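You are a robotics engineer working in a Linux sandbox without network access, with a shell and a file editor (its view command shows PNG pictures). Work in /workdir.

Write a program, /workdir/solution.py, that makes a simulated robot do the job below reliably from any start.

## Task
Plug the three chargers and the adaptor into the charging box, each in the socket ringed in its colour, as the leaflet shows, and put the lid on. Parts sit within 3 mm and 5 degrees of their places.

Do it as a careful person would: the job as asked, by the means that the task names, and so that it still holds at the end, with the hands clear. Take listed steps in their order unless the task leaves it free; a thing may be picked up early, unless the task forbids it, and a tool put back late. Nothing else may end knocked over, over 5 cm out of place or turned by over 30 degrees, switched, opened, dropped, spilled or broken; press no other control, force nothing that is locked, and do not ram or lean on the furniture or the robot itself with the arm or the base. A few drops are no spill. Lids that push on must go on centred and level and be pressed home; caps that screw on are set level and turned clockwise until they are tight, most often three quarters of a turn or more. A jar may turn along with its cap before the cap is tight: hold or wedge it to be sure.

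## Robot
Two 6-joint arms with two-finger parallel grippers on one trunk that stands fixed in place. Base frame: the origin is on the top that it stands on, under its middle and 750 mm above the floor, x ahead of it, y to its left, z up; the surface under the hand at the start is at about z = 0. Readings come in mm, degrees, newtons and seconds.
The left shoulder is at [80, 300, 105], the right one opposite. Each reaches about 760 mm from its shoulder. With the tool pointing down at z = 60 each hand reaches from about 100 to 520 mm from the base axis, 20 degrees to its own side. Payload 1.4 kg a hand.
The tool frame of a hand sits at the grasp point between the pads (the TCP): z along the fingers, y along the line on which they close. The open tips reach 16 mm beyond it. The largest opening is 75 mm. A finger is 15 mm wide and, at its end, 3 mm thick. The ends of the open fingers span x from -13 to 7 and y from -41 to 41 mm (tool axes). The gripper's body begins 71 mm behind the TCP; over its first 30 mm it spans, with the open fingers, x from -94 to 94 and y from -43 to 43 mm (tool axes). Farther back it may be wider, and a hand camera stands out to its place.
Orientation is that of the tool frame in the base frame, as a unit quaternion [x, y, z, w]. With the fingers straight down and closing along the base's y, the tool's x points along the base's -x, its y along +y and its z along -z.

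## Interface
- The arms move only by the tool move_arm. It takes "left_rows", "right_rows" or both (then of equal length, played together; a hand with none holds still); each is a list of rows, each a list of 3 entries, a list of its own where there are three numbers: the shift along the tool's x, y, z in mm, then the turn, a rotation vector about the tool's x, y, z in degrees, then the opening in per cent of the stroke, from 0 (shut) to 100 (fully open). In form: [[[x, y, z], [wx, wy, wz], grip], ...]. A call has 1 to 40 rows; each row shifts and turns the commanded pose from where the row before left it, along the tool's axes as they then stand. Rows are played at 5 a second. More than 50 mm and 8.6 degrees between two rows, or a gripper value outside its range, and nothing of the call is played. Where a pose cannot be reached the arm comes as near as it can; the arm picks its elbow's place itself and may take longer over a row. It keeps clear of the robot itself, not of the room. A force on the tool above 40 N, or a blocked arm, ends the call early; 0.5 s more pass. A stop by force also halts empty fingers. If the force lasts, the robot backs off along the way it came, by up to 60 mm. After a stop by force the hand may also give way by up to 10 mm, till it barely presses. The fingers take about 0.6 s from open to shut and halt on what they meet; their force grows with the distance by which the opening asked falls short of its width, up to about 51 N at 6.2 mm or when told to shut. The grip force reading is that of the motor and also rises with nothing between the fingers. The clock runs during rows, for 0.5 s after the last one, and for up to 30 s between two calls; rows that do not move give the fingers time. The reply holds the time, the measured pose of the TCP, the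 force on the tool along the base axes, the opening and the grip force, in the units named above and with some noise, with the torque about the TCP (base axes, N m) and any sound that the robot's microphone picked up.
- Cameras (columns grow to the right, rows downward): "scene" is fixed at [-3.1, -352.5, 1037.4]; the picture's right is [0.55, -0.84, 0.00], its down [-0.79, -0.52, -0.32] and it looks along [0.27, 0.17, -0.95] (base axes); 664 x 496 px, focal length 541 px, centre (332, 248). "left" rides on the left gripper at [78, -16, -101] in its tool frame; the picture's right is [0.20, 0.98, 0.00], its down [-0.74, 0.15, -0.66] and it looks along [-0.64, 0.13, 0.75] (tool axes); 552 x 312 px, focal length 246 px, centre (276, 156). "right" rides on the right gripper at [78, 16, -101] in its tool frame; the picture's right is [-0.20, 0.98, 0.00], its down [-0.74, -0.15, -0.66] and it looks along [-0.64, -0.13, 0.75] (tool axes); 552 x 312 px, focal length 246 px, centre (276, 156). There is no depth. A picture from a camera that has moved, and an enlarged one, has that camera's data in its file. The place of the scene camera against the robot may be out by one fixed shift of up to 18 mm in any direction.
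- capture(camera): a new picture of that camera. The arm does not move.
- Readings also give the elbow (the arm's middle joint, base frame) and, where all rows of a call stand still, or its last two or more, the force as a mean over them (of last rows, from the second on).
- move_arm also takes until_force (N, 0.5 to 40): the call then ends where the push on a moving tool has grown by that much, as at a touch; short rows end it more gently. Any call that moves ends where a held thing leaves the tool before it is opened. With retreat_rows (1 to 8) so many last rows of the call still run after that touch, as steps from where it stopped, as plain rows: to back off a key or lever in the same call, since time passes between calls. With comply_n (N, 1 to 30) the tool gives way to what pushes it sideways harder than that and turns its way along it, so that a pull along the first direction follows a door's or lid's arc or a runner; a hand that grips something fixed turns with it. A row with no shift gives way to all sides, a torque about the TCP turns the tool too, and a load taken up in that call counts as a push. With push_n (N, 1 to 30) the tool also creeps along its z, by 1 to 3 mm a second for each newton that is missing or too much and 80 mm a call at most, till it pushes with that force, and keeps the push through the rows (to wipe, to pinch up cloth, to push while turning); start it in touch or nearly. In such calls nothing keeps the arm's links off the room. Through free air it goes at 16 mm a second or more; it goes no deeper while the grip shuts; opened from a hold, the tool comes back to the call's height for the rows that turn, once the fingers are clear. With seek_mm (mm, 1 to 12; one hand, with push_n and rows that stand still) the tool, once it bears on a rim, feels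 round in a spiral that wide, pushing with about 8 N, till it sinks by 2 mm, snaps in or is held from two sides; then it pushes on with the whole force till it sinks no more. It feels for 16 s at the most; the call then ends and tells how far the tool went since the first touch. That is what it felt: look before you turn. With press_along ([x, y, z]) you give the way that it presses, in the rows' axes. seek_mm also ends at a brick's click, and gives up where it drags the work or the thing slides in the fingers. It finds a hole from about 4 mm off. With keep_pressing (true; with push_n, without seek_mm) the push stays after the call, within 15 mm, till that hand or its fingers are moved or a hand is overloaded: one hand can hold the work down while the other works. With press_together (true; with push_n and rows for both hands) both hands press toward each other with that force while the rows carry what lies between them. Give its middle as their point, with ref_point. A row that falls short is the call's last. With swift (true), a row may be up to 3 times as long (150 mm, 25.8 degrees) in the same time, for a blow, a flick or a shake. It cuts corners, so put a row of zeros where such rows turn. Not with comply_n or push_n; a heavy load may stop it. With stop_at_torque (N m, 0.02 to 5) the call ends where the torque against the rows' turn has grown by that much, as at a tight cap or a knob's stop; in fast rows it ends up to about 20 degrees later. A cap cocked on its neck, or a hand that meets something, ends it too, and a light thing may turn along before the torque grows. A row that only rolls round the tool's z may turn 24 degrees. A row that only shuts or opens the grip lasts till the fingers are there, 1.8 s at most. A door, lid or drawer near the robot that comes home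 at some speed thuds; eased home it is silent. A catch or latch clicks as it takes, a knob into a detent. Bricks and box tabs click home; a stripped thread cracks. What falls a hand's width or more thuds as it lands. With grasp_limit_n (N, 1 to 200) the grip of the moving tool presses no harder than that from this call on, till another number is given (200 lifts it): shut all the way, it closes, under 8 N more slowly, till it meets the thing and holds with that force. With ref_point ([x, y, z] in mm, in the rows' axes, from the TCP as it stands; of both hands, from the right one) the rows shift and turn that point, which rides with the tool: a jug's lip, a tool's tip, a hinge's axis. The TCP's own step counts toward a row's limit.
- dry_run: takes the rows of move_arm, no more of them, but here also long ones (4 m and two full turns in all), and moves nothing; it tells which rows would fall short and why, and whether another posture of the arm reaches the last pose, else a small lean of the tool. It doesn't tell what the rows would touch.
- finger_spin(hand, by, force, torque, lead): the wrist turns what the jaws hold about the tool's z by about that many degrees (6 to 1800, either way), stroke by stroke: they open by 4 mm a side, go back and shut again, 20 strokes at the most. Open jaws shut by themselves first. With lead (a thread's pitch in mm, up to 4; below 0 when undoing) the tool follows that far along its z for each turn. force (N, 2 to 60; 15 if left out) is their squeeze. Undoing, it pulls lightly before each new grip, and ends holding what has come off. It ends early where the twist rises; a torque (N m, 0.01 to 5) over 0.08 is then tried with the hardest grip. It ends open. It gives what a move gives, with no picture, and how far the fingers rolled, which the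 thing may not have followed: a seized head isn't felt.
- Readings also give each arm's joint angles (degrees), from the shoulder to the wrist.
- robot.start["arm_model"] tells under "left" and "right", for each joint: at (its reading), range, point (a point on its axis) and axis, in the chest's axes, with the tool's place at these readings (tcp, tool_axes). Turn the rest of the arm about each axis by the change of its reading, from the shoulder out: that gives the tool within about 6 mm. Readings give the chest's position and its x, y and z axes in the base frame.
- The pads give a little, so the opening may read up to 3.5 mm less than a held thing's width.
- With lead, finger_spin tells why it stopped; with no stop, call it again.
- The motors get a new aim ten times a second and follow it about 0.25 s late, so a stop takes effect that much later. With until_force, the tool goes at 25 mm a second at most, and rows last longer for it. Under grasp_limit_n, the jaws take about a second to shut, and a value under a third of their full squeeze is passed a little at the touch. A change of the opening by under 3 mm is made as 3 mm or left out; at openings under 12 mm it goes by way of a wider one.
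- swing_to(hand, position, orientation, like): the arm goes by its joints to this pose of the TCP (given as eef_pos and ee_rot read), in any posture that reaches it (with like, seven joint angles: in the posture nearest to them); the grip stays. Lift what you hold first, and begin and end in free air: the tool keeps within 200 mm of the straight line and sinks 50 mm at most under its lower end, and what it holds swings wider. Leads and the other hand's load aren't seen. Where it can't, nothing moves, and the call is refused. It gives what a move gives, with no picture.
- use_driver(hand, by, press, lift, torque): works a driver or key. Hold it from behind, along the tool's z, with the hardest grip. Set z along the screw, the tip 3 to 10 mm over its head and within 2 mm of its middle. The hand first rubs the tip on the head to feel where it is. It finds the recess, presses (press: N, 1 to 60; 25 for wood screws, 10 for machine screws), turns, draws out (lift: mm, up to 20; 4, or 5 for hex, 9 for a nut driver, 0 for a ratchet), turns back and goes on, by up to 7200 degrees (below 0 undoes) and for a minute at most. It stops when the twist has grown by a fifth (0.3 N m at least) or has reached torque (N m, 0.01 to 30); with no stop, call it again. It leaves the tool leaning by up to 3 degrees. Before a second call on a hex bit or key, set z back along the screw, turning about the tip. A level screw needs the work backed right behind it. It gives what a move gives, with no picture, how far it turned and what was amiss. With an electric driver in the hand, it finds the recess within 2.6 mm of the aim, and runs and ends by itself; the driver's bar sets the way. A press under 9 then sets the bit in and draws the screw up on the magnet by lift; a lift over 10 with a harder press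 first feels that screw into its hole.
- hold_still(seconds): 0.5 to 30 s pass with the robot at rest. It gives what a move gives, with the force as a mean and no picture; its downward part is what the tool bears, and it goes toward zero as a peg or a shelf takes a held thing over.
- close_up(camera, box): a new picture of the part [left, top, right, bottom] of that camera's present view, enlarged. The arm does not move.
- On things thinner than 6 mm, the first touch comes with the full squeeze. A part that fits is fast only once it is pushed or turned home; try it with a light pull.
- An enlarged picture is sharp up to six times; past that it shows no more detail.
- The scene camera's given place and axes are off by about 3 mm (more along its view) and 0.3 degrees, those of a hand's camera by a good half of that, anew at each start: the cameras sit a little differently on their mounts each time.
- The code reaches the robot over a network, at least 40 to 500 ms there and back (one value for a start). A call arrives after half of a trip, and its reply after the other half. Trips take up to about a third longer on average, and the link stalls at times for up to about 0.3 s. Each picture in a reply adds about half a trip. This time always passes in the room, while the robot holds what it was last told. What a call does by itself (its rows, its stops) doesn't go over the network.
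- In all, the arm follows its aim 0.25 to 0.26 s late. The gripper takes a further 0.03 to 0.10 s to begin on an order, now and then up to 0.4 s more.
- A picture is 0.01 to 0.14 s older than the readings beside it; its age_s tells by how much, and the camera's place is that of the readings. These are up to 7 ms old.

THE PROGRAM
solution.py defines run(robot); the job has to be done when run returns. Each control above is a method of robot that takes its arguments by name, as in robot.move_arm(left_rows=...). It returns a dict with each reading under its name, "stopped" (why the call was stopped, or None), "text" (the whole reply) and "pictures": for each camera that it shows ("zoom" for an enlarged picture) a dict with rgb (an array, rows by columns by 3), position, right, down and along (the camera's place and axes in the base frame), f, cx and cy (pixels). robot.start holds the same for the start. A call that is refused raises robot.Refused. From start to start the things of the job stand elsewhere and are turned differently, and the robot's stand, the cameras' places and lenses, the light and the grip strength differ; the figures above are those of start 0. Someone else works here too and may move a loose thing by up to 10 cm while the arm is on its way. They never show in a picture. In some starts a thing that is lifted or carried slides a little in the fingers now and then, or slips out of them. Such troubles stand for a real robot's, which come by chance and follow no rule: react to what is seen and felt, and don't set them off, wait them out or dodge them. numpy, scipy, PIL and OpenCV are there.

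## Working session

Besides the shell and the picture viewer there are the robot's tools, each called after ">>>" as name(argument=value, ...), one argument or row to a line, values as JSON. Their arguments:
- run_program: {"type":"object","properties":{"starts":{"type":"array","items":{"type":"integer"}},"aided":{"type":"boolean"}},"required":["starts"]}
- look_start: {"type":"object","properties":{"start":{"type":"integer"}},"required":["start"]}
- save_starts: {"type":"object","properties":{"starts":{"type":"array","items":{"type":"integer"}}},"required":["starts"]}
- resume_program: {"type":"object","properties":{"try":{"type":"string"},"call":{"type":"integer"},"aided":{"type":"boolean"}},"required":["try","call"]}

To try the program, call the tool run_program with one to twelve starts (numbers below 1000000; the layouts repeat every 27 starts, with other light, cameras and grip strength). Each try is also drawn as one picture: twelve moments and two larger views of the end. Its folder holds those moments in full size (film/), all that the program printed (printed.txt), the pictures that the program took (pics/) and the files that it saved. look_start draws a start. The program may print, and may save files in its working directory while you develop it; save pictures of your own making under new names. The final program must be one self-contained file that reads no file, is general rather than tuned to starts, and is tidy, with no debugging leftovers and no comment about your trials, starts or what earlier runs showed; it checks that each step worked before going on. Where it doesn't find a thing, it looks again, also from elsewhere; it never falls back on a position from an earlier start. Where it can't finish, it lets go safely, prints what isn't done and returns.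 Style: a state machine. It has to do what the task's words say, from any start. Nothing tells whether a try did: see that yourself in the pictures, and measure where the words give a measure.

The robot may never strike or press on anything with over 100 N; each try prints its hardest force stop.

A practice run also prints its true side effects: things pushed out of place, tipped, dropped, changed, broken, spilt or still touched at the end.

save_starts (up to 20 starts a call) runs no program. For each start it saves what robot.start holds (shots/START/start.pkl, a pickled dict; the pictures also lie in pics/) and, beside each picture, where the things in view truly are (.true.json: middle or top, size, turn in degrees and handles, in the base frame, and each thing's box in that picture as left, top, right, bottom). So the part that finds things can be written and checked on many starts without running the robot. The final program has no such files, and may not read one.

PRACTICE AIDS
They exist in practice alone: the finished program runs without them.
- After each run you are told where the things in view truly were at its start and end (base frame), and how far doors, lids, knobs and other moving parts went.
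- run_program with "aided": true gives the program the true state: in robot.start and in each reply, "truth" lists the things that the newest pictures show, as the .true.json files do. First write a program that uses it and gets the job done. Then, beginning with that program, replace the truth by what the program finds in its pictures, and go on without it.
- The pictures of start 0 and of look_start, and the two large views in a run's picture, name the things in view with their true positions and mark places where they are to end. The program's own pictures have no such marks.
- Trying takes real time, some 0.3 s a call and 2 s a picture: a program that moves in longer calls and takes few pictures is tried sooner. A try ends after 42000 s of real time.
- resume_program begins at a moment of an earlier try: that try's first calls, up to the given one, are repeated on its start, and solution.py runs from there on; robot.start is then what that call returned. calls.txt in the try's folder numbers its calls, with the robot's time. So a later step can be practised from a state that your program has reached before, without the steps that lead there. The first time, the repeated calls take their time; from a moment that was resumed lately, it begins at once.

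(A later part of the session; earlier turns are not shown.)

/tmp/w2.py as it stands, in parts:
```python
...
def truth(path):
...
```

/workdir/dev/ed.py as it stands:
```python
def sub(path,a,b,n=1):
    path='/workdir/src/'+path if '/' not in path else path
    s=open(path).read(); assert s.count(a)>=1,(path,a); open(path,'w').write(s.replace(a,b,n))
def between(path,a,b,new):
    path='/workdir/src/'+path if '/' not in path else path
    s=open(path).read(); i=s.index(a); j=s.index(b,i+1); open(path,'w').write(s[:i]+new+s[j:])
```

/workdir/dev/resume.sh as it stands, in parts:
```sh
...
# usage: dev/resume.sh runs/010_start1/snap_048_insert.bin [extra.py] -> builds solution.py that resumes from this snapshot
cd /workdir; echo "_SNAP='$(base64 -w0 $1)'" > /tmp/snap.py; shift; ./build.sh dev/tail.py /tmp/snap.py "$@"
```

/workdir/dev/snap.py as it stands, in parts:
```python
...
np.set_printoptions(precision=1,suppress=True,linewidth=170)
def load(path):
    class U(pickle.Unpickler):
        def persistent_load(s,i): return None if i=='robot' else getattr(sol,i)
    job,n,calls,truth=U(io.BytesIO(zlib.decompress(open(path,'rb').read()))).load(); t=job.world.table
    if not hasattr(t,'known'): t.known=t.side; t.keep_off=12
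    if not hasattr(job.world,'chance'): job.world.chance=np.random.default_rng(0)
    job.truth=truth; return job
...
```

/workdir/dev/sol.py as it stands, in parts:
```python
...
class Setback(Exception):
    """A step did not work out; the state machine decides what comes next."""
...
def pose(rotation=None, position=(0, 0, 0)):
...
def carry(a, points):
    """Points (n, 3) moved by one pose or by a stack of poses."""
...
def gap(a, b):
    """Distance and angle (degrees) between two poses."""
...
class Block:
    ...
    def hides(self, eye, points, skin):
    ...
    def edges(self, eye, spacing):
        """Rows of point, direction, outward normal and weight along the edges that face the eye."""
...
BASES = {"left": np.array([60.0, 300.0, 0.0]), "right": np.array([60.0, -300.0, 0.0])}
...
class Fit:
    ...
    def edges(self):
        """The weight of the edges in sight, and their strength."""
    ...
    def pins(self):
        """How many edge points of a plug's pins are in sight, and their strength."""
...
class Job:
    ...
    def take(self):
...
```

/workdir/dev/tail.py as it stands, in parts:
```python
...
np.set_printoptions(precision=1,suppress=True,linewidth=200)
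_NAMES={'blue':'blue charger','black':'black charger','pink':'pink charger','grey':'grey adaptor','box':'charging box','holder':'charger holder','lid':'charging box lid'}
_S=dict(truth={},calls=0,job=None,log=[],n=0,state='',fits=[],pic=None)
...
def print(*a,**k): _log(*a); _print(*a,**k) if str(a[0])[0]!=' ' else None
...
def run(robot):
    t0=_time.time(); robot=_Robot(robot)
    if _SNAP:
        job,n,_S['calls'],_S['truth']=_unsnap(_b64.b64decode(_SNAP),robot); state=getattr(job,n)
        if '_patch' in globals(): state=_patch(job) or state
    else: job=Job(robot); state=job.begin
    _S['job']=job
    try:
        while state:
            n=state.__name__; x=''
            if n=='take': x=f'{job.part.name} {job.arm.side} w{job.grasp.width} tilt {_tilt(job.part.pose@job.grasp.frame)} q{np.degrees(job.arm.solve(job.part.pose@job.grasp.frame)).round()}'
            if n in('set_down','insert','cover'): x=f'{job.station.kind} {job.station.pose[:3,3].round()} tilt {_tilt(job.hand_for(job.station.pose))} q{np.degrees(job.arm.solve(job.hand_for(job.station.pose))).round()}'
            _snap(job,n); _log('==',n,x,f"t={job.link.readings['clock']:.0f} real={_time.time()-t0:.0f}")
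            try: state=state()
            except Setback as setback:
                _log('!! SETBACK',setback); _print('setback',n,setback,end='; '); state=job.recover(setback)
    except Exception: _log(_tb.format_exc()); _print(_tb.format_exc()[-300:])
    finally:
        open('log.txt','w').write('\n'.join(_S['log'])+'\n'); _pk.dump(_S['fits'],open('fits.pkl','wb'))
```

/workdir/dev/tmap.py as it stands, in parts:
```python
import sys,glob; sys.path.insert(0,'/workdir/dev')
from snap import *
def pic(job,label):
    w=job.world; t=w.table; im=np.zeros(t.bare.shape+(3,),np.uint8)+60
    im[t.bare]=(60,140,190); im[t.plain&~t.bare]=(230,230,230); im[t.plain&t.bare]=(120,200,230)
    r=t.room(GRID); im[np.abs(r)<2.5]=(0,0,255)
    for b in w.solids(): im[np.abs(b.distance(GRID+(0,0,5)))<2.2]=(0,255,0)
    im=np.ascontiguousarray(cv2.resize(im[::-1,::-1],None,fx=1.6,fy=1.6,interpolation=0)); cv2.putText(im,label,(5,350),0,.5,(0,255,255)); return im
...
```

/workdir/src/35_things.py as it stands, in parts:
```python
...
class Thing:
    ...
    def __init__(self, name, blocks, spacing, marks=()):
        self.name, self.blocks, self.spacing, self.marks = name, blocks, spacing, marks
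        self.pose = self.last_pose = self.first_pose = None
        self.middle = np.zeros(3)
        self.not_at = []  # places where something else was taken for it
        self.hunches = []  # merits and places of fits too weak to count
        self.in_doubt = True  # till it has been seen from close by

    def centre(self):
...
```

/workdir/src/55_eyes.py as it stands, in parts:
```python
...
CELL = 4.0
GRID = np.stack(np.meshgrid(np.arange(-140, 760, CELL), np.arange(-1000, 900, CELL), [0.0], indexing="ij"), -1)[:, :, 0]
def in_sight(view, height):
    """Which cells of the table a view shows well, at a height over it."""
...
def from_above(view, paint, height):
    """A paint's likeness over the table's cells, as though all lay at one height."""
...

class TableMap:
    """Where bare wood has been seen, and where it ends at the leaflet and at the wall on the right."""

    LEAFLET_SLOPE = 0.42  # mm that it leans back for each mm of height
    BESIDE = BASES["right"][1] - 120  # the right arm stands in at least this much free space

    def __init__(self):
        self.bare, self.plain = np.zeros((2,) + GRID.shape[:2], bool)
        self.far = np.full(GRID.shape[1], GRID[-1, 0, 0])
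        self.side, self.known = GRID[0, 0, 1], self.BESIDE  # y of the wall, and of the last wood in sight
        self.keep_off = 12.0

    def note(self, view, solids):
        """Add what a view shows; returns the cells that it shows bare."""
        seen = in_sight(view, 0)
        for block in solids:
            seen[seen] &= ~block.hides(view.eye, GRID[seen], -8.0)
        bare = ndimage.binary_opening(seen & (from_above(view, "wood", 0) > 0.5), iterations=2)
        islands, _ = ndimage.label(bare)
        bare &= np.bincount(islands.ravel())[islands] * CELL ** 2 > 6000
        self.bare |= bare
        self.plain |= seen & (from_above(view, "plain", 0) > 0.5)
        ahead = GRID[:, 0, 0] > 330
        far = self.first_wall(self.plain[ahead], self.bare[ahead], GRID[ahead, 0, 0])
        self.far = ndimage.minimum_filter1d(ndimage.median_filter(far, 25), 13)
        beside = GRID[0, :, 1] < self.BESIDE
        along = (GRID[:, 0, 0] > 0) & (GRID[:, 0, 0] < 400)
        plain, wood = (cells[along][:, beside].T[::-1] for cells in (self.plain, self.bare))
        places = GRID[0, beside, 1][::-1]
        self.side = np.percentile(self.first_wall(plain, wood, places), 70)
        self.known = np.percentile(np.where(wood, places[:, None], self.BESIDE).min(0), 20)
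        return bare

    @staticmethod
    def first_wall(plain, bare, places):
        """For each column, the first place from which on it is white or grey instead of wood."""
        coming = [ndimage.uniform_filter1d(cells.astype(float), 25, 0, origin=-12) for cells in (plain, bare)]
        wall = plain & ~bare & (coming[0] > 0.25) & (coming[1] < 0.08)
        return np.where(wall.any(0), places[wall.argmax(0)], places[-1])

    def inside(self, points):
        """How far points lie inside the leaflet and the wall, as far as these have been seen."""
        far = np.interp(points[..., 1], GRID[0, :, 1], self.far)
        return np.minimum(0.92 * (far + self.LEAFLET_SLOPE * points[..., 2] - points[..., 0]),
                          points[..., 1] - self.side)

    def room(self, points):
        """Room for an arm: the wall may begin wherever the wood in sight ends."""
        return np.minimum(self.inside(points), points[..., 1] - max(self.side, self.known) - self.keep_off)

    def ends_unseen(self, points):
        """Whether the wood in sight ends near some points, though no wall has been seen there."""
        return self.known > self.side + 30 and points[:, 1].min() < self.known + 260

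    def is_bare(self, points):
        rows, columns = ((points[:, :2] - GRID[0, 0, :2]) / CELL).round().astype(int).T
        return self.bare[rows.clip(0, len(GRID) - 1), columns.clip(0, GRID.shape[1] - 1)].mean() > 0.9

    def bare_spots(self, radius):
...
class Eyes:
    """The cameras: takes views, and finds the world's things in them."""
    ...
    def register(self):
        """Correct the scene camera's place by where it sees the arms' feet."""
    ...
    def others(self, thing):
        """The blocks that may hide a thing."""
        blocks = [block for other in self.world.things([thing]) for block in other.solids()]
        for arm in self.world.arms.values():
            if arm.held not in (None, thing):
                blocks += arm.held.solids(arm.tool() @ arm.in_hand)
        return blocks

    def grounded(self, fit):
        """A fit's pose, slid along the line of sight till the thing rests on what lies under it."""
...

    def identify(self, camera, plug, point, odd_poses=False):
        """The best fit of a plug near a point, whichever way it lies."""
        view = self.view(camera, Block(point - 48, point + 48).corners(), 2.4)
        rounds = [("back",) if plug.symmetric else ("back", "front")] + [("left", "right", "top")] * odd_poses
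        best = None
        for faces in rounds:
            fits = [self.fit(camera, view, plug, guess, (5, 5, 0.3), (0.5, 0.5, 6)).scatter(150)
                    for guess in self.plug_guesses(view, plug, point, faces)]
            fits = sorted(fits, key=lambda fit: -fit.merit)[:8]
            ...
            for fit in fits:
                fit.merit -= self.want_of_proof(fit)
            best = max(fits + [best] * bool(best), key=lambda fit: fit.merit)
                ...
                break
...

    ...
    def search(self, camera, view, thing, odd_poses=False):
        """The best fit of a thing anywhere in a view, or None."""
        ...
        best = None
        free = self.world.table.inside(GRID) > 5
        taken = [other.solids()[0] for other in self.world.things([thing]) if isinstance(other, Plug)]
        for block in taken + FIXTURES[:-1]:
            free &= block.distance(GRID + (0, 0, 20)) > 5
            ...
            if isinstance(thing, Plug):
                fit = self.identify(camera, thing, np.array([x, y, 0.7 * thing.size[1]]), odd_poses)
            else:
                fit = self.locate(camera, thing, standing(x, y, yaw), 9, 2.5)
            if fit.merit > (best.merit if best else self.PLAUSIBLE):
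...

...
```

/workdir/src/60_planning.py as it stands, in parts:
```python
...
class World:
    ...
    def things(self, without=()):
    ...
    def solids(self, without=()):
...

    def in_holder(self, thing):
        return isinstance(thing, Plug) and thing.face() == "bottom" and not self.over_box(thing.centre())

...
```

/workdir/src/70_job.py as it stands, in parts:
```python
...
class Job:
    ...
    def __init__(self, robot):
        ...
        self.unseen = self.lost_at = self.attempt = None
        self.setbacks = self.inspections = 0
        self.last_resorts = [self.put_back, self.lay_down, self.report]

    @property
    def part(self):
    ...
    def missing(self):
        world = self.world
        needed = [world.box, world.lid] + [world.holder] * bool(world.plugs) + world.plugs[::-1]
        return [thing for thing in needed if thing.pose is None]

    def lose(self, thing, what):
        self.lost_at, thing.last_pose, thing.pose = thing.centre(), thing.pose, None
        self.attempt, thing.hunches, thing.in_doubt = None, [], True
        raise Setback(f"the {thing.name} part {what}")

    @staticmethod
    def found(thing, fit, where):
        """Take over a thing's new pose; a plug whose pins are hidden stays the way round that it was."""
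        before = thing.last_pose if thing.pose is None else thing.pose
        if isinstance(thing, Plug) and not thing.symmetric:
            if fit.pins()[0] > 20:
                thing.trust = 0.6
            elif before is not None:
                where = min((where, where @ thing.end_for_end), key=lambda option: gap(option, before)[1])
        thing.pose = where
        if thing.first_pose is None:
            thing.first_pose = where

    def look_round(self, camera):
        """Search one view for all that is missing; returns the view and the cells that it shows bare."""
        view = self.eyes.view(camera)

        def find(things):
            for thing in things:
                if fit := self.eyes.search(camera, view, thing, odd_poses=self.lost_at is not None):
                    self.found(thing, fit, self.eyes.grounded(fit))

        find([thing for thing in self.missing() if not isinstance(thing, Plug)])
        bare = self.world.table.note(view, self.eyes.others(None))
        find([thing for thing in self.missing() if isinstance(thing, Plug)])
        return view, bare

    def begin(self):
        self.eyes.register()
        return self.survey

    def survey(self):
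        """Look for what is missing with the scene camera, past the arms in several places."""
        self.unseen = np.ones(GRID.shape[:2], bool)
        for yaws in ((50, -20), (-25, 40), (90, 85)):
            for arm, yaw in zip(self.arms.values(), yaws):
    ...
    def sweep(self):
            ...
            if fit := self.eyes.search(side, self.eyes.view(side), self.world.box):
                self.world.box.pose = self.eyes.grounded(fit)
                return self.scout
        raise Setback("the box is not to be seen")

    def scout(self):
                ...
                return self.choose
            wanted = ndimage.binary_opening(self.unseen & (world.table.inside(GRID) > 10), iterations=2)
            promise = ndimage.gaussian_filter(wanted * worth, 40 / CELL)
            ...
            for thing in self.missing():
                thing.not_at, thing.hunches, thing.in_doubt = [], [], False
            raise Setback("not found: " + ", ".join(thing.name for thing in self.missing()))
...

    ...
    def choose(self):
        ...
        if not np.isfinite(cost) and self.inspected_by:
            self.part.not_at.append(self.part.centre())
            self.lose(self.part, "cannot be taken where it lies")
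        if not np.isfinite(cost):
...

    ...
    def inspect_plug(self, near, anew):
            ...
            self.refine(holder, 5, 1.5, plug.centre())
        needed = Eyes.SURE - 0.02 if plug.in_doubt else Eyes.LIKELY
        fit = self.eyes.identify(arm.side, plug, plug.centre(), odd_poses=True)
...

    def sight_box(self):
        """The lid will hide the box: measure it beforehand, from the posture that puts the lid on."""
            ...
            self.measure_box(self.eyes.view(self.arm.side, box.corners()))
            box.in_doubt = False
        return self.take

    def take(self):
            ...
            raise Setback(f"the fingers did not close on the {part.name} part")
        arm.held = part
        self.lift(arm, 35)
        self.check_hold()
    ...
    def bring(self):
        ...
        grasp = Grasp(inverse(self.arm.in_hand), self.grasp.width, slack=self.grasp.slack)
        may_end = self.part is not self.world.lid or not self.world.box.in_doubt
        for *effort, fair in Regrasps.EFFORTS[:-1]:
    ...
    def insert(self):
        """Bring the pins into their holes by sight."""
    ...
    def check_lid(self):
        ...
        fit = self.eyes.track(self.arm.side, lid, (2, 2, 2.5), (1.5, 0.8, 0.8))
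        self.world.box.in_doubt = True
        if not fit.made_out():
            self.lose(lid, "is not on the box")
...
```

View /workdir/view/m.png

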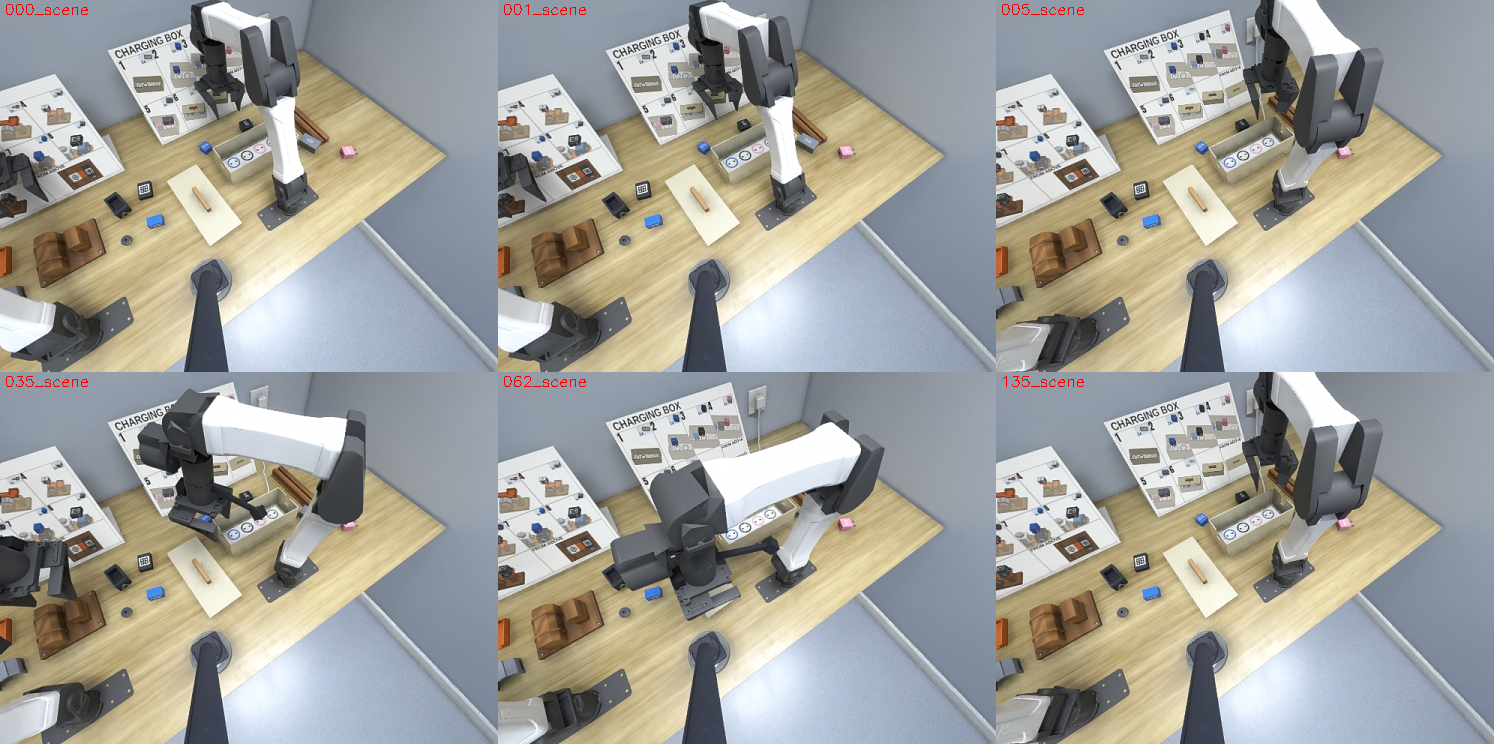

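```bash
cd /workdir && python3 - <<'E'
import sys; sys.path.insert(0,'/workdir/dev')
from ed import *
between('55_eyes.py','class TableMap:','    def is_bare(self, points):','''class TableMap:
    """Where bare wood has been seen, and where it ends at the leaflets and at the wall on the right."""

    LEAFLET_SLOPE = 0.42  # mm that a leaflet leans back for each mm of height
    AHEAD, BESIDE = 400.0, BASES["right"][1] - 120  # the arms stand in at least this much free space

    def __init__(self):
        self.bare, self.plain = np.zeros((2,) + GRID.shape[:2], bool)
        self.keep_off = 12.0  # from the wall
        self.find_ends()

    def note(self, view, solids):
        """Add what a view shows; returns the cells that it shows bare."""
        seen = in_sight(view, 0)
        for block in solids:
            seen[seen] &= ~block.hides(view.eye, GRID[seen], -8.0)
        bare = ndimage.binary_opening(seen & (from_above(view, "wood", 0) > 0.5), iterations=2)
        islands, _ = ndimage.label(bare)
        bare &= np.bincount(islands.ravel())[islands] * CELL ** 2 > 6000
        self.bare |= bare
        self.plain |= seen & (from_above(view, "plain", 0) > 0.5)
        self.find_ends()
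        return bare

    def find_ends(self):
        """Find the cells within the leaflets and the wall, and how far the wood in sight reaches."""
        x, y = GRID[..., 0], GRID[..., 1]
        coming = [ndimage.uniform_filter1d(cells.astype(float), 25, 0, origin=-12) for cells in (self.plain, self.bare)]
        upright = self.plain & ~self.bare & (coming[0] > 0.25) & (coming[1] < 0.08) & (x > self.AHEAD)
        feet = np.where(upright, x, x.max()).min(0)
        last_wood = np.where(self.bare, x, 0).max(0).clip(self.AHEAD + 40)
        feet, ends = (ndimage.minimum_filter1d(ndimage.median_filter(line, 55), 7)
                      for line in (feet, np.minimum(feet, last_wood)))
        self.ahead = CELL * (ndimage.distance_transform_edt(x < ends) - ndimage.distance_transform_edt(x > ends))
        rows = (x[:, 0] > 0) & (x[:, 0] < self.AHEAD)
        self.side = min(np.percentile(np.where(self.bare, y, 0)[rows].min(1), 20), self.BESIDE)
        walled = self.plain[rows][np.abs(y[rows] - self.side + 40) < 40].mean() > 0.1 and self.side < self.BESIDE
        self.within = (x < feet - 6) & (y > (self.side + 6 if walled else -np.inf))

    def room(self, points):
        """Room for an arm: a leaflet or the wall may begin wherever the wood in sight ends."""
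        cells = np.nan_to_num(points[..., :2] - points[..., 2:] * (self.LEAFLET_SLOPE, 0) - GRID[0, 0, :2]) / CELL
        ahead = ndimage.map_coordinates(self.ahead, np.moveaxis(cells, -1, 0), order=1, mode="nearest")
        return np.minimum(0.92 * ahead, points[..., 1] - self.side - self.keep_off)

    def ends_unseen(self, points):
        """Whether the wood in sight ends near some points, though nothing has been seen to stand there."""
        near = GRID[self.within & (np.linalg.norm(GRID - points.mean(0), axis=-1) < 280)]
        return bool((self.room(near) < -self.keep_off - 20).any())

''')
sub('55_eyes.py','''        blocks = [block for other in self.world.things([thing]) for block in other.solids()]
''','''        blocks = [block for other in self.world.things([thing]) for block in other.solids()
                  if other.merit > self.SURE or not isinstance(other, Plug)]
''')
between('55_eyes.py','''    @staticmethod
    def want_of_proof(fit):''','''    def identify(''','''    @staticmethod
    def proof(fit):
        """What a plug's fit gains by a whole, sharp shape, or loses where it might be any plain block."""
        (weight, sharpness), (count, pins) = fit.edges(), fit.pins()
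        share = weight / fit.sketch.whole
        if count <= 8:
            return min(0.0, share - 0.45) - (0.0 if fit.pose[2, 2] > 0.9 else 0.08)
        shape = max(0.0, min(sharpness, pins + 0.1, share) - 0.78)
        return min(0.0, share - 0.45) + 0.4 * min(0.0, pins - 0.6) + shape

''')
sub('55_eyes.py','fit.merit -= self.want_of_proof(fit)','fit.merit += self.proof(fit)')
sub('55_eyes.py','''        free = self.world.table.inside(GRID) > 5
        taken = [other.solids()[0] for other in self.world.things([thing]) if isinstance(other, Plug)]
''','''        free = self.world.table.within.copy()
        taken = [other.solids()[0] for other in self.world.things([thing])
                 if isinstance(other, Plug) and other.merit > self.SURE]
''')
sub('55_eyes.py','''                fit = self.identify(camera, thing, np.array([x, y, 0.7 * thing.size[1]]), odd_poses)
''','''                fit = self.identify(camera, thing, np.array([x, y, 0.7 * thing.size[1]]), odd_poses)
                fit.merit -= np.clip((self.world.astray(thing, (x, y)) - 300) / 400, 0, 0.2)
''')
sub('60_planning.py','''    def in_holder(self, thing):''','''    def astray(self, thing, place):
        """How far a place lies from the box, the holder and where a thing was last."""
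        poses = [where for where in (self.box.pose, self.holder.pose, thing.last_pose) if where is not None]
        return min((np.linalg.norm(where[:2, 3] - place) for where in poses), default=0.0)

    def in_holder(self, thing):''')
sub('35_things.py','''        self.in_doubt = True  # till it has been seen from close by
''','''        self.merit = 0.0  # of the best fit at its present place
''')
sub('70_job.py','''        self.setbacks = self.inspections = 0
''','''        self.setbacks = self.inspections = 0
        self.box_sighted = False
''')
sub('70_job.py','''        needed = [world.box, world.lid] + [world.holder] * bool(world.plugs) + world.plugs[::-1]
        return [thing for thing in needed if thing.pose is None]''','''        needed = [world.box, world.lid] + [world.holder] * bool(world.plugs) + world.plugs[::-1]
        return [thing for thing in needed if thing.pose is None][:1 if world.box.pose is None else None]''')
between('70_job.py','''    def lose(self, thing, what):''','''    def begin(self):''','''    def lose(self, thing, what):
        self.lost_at, self.attempt, self.box_sighted = thing.centre(), None, False
        thing.last_pose = thing.pose if thing.merit > Eyes.SURE else thing.last_pose
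        thing.pose, thing.hunches, thing.merit = None, [], 0.0
        raise Setback(f"the {thing.name} part {what}")

    def found(self, thing, fit, where):
        """Take over a thing's new pose, unless another plug fits better there; returns whether it was taken."""
        rivals = [other for other in self.world.things([thing]) if isinstance(other, Plug) and isinstance(thing, Plug)
                  and np.linalg.norm(other.centre() - carry(where, thing.middle)) < 26]
        if any(other.merit > fit.merit for other in rivals):
            return False
        for other in rivals:
            other.pose, other.merit = None, 0.0
        before = thing.last_pose if thing.pose is None else thing.pose
        if isinstance(thing, Plug) and not thing.symmetric:
            if fit.pins()[0] > 20:
                thing.trust = 0.6
            elif before is not None:  # with its pins hidden, it stays the way round that it was
                where = min((where, where @ thing.end_for_end), key=lambda option: gap(option, before)[1])
        thing.pose, thing.merit = where, max(thing.merit, fit.merit)
        if thing.first_pose is None:
            thing.first_pose = where
        return True

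    def look_round(self, camera):
        """Search one view for all that is missing; returns the view and the cells that it shows bare."""
        world, view = self.world, self.eyes.view(camera)

        def find(things):
            for thing in things:
                if thing in self.missing() and (fit := self.eyes.search(camera, view, thing, self.lost_at is not None)):
                    self.found(thing, fit, self.eyes.grounded(fit))

        find([world.box, world.lid, world.holder])
        bare = world.table.note(view, self.eyes.others(None))
        find(world.plugs[::-1])
        return view, bare

''')
sub('70_job.py','''        self.eyes.register()
        return self.survey
''','''        self.eyes.register()
        self.look_round("scene")
        return self.survey
''')
sub('70_job.py','''                self.world.box.pose = self.eyes.grounded(fit)
                return self.scout''','''                self.found(self.world.box, fit, self.eyes.grounded(fit))
                return self.survey''')
sub('70_job.py','self.unseen & (world.table.inside(GRID) > 10)','self.unseen & world.table.within')
sub('70_job.py','thing.not_at, thing.hunches, thing.in_doubt = [], [], False','thing.not_at, thing.hunches = [], []')
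sub('70_job.py','''            self.part.not_at.append(self.part.centre())
            self.lose(self.part, "cannot be taken where it lies")''','''            self.part.not_at += [self.part.centre()] * bool(self.part.merit < Eyes.SURE)
            self.lose(self.part, "cannot be taken where it lies")''')
between('70_job.py','''        needed = Eyes.SURE - 0.02 if plug.in_doubt''','''    def sight_box''','''        needed = Eyes.LIKELY if plug.merit > Eyes.SURE else max(Eyes.LIKELY, Eyes.SURE - 0.02 - 0.01 * self.setbacks)
        fit = self.eyes.identify(arm.side, plug, plug.centre(), odd_poses=True)
        if fit.merit < needed:
            fit = self.eyes.search(arm.side, self.eyes.view(arm.side), plug, odd_poses=True)
        return fit is not None and fit.merit >= needed and self.found(plug, fit, fit.pose)

''')
sub('70_job.py','            box.in_doubt = False\n','            self.box_sighted = True\n')
sub('70_job.py','or not self.world.box.in_doubt','or self.box_sighted')
sub('70_job.py','        self.world.box.in_doubt = True\n','        self.box_sighted = False\n')
sub('70_job.py','        arm.held = part\n','        arm.held, part.merit = part, 1.0\n')
sub('/workdir/dev/snap.py',"    if not hasattr(t,'known'): t.known=t.side; t.keep_off=12\n","    upgrade(job)\n")
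sub('/workdir/dev/snap.py',"def load(path):","exec(open('/workdir/dev/upgrade.py').read())\ndef load(path):")
open('/workdir/dev/upgrade.py','w').write('''
def upgrade(job):
    w=job.world; t=w.table
    if not hasattr(t,'keep_off'): t.keep_off=12
    if not hasattr(t,'within'): t.find_ends()
    if not hasattr(job,'box_sighted'): job.box_sighted=not w.box.in_doubt
    for x in [w.box,w.holder,w.lid]+w.plugs:
        if not hasattr(x,'merit'): x.merit=0.6 if x.pose is not None else 0
''')
sub('/workdir/dev/tail.py',"        if '_patch' in globals()","        upgrade(job)\n        if '_patch' in globals()")
sub('/workdir/dev/resume.sh','dev/tail.py /tmp/snap.py','dev/tail.py dev/upgrade.py /tmp/snap.py')
E
grep -n "in_doubt\|\.inside(GRID\|\.known\|\.far" src/*.py; ./build.sh dev/tail.py; sed -i 's/    for b in w.solids()/    im[(t.within^ndimage.binary_erosion(t.within))]=(255,0,0)\n    for b in w.solids()/' dev/tmap.py;  python3 dev/tmap.py runs/041_start45/snap_327_choose.bin runs/041_start51/snap_093_scout.bin runs/041_start40/snap_102_choose.bin $(ls runs/041_start27/snap_*take.bin | head -1) runs/041_start47/snap_193_scout.bin $(ls runs/041_start29/snap_*take.bin | head -1)
```

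```text
(no output)
```

View /workdir/view/m.png

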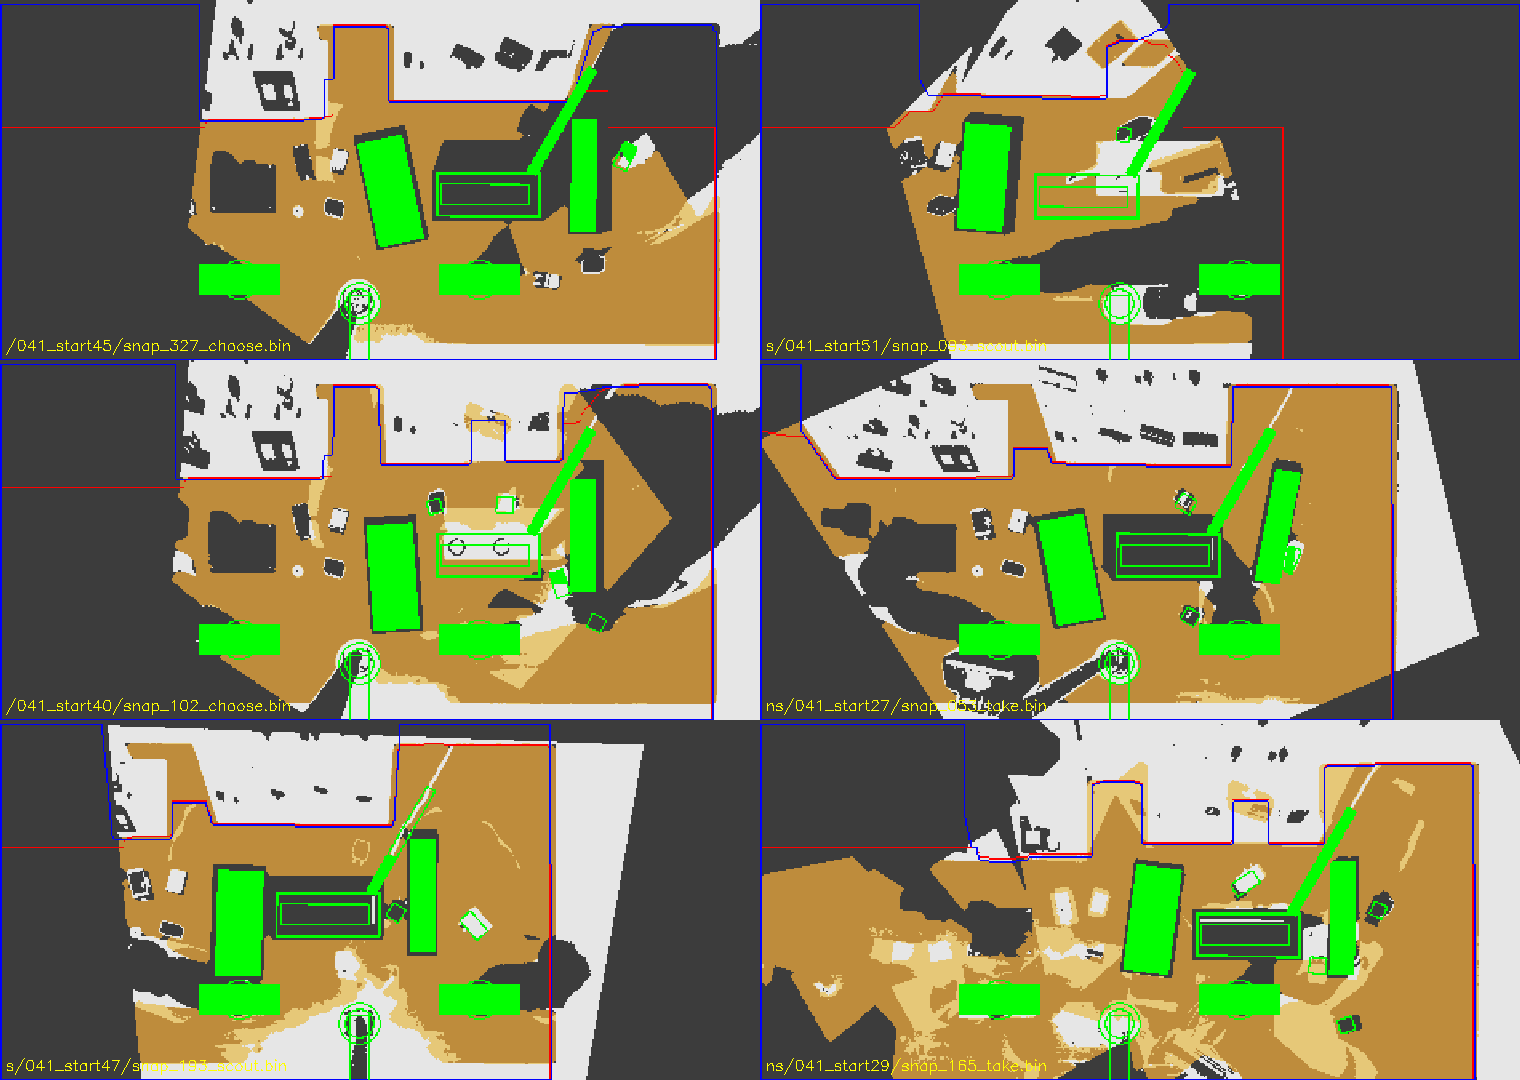

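```bash
cd /workdir && python3 - <<'E'
import sys; sys.path.insert(0,'/workdir/dev')
from ed import *
between('55_eyes.py','''        coming = [ndimage.uniform_filter1d(cells.astype(float), 25, 0, origin=-12) for cells in (self.plain, self.bare)]''','''        self.ahead = CELL''','''        wood = ndimage.binary_propagation(self.bare & (x < self.AHEAD), mask=self.bare)  # not that pictured on a leaflet
        coming = [ndimage.uniform_filter1d(cells.astype(float), 25, 0, origin=-12) for cells in (self.plain, wood)]
        upright = self.plain & ~wood & (coming[0] > 0.25) & (coming[1] < 0.08) & (x > self.AHEAD)
        feet = np.where(upright, x, x.max()).min(0)
        last_wood = np.where(wood, x, 0).max(0).clip(self.AHEAD + 40)
        feet, ends = (ndimage.minimum_filter1d(ndimage.grey_opening(ndimage.median_filter(line, 55), 45), 7)
                      for line in (feet, np.minimum(feet, last_wood)))
''')
E
./build.sh dev/tail.py; python3 dev/tmap.py runs/041_start45/snap_327_choose.bin runs/041_start51/snap_093_scout.bin runs/041_start40/snap_102_choose.bin $(ls runs/041_start27/snap_*take.bin | head -1) runs/041_start47/snap_193_scout.bin $(ls runs/041_start29/snap_*take.bin | head -1)
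cat > /tmp/a.py <<'E'
import sys,glob; sys.path.insert(0,'/workdir/dev')
from snap import *
import json
for d in sorted(glob.glob('runs/039*')+glob.glob('runs/041*')):
    fs=sorted(glob.glob(d+'/snap_*take.bin'),key=lambda f:int(f.split('snap_')[1].split('_')[0])); out=[]
    for f in (fs[0],fs[-1]):
        job=load(f); t=job.world.table; b=np.array(job.truth['charging box']['centre'])
        L=[x for x in json.load(open(glob.glob(f'shots/{int(d.split("start")[1])%27}/pics/*scene*.true.json')[0]))['things'] if x['name']=='leaflet'] if 0 else None
        ys=b[1]+np.arange(-300,301,60); out.append([int(GRID[(t.room(GRID[:,np.abs(GRID[0,:,1]-y).argmin()])>0).nonzero()[0].max(),0,0]) for y in ys]+[int(t.side-b[1])])
    print(d[5:],int(b[0]),out[0],'' if np.abs(np.subtract(*out)).max()<12 else out[1])
E
python3 /tmp/a.py
```

```text
039_start12 270 [692, 692, 692, 500, 500, 500, 500, 500, 500, 500, 500, -508] [692, 692, 692, 500, 500, 500, 500, 500, 500, 500, 500, -576]
039_start14 270 [696, 696, 500, 500, 500, 500, 500, 500, 500, 500, 500, -572] 
039_start17 270 [692, 692, 688, 472, 472, 476, 476, 476, 480, 480, 480, -500] [692, 692, 688, 472, 472, 476, 476, 476, 480, 480, 480, -572]
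039_start18 270 [696, 692, 504, 504, 504, 504, 504, 504, 504, 504, 504, -572] 
039_start19 270 [692, 692, 616, 496, 496, 496, 500, 500, 500, 500, 500, -568] 
039_start20 270 [680, 680, 632, 492, 492, 492, 492, 496, 496, 496, 496, -560] [680, 680, 660, 496, 496, 496, 496, 496, 500, 500, 500, -572]
039_start21 220 [620, 620, 488, 444, 440, 436, 436, 432, 432, 432, 432, -568] 
039_start22 270 [692, 688, 504, 504, 500, 500, 500, 496, 496, 496, 496, -568] 
039_start23 270 [692, 692, 488, 484, 484, 488, 488, 492, 496, 496, 496, -513] 
039_start24 270 [692, 692, 692, 564, 496, 496, 496, 500, 500, 500, 500, -568] 
039_start25 230 [568, 568, 540, 444, 444, 444, 440, 440, 440, 440, 440, -538] [560, 588, 588, 496, 444, 444, 444, 440, 440, 440, 440, -522]
039_start6 270 [696, 696, 696, 496, 496, 492, 488, 488, 488, 488, 488, -565] 
041_start27 270 [692, 692, 692, 492, 492, 492, 496, 496, 496, 496, 496, -572] 
041_start29 220 [644, 644, 448, 448, 448, 448, 448, 448, 448, 448, 448, -576] 
041_start31 270 [696, 696, 696, 496, 496, 496, 496, 500, 500, 504, 504, -556] 
041_start33 270 [692, 692, 692, 496, 492, 492, 488, 488, 484, 484, 484, -500] [692, 692, 692, 496, 492, 492, 488, 488, 484, 484, 484, -576]
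041_start35 270 [636, 532, 496, 496, 496, 496, 496, 496, 496, 496, 496, -568] 
041_start40 270 [608, 608, 588, 504, 504, 500, 500, 496, 496, 496, 496, -576] 
041_start42 270 [692, 692, 484, 484, 484, 484, 484, 484, 484, 488, 488, -500] [692, 692, 484, 484, 484, 484, 484, 484, 484, 488, 488, -576]
041_start45 270 [436, 436, 436, 500, 504, 504, 504, 504, 504, 504, 504, -580] [692, 604, 504, 504, 504, 504, 504, 504, 504, 504, 504, -580]
041_start47 270 [692, 692, 688, 492, 492, 492, 492, 496, 496, 496, 496, -525] [696, 696, 696, 696, 696, 696, 696, 500, 500, 500, 500, -572]
041_start50 270 [692, 692, 484, 484, 484, 488, 492, 496, 496, 500, 500, -500] [692, 692, 484, 484, 484, 488, 492, 496, 496, 500, 500, -576]
041_start51 270 [684, 684, 684, 684, 684, 684, 516, 516, 516, 516, 516, -568] [696, 696, 696, 696, 696, 696, 696, 516, 516, 516, 516, -568]
041_start52 220 [644, 644, 536, 444, 444, 440, 440, 440, 440, 440, 440, -550] [644, 644, 536, 444, 444, 440, 440, 440, 440, 440, 440, -570]
```

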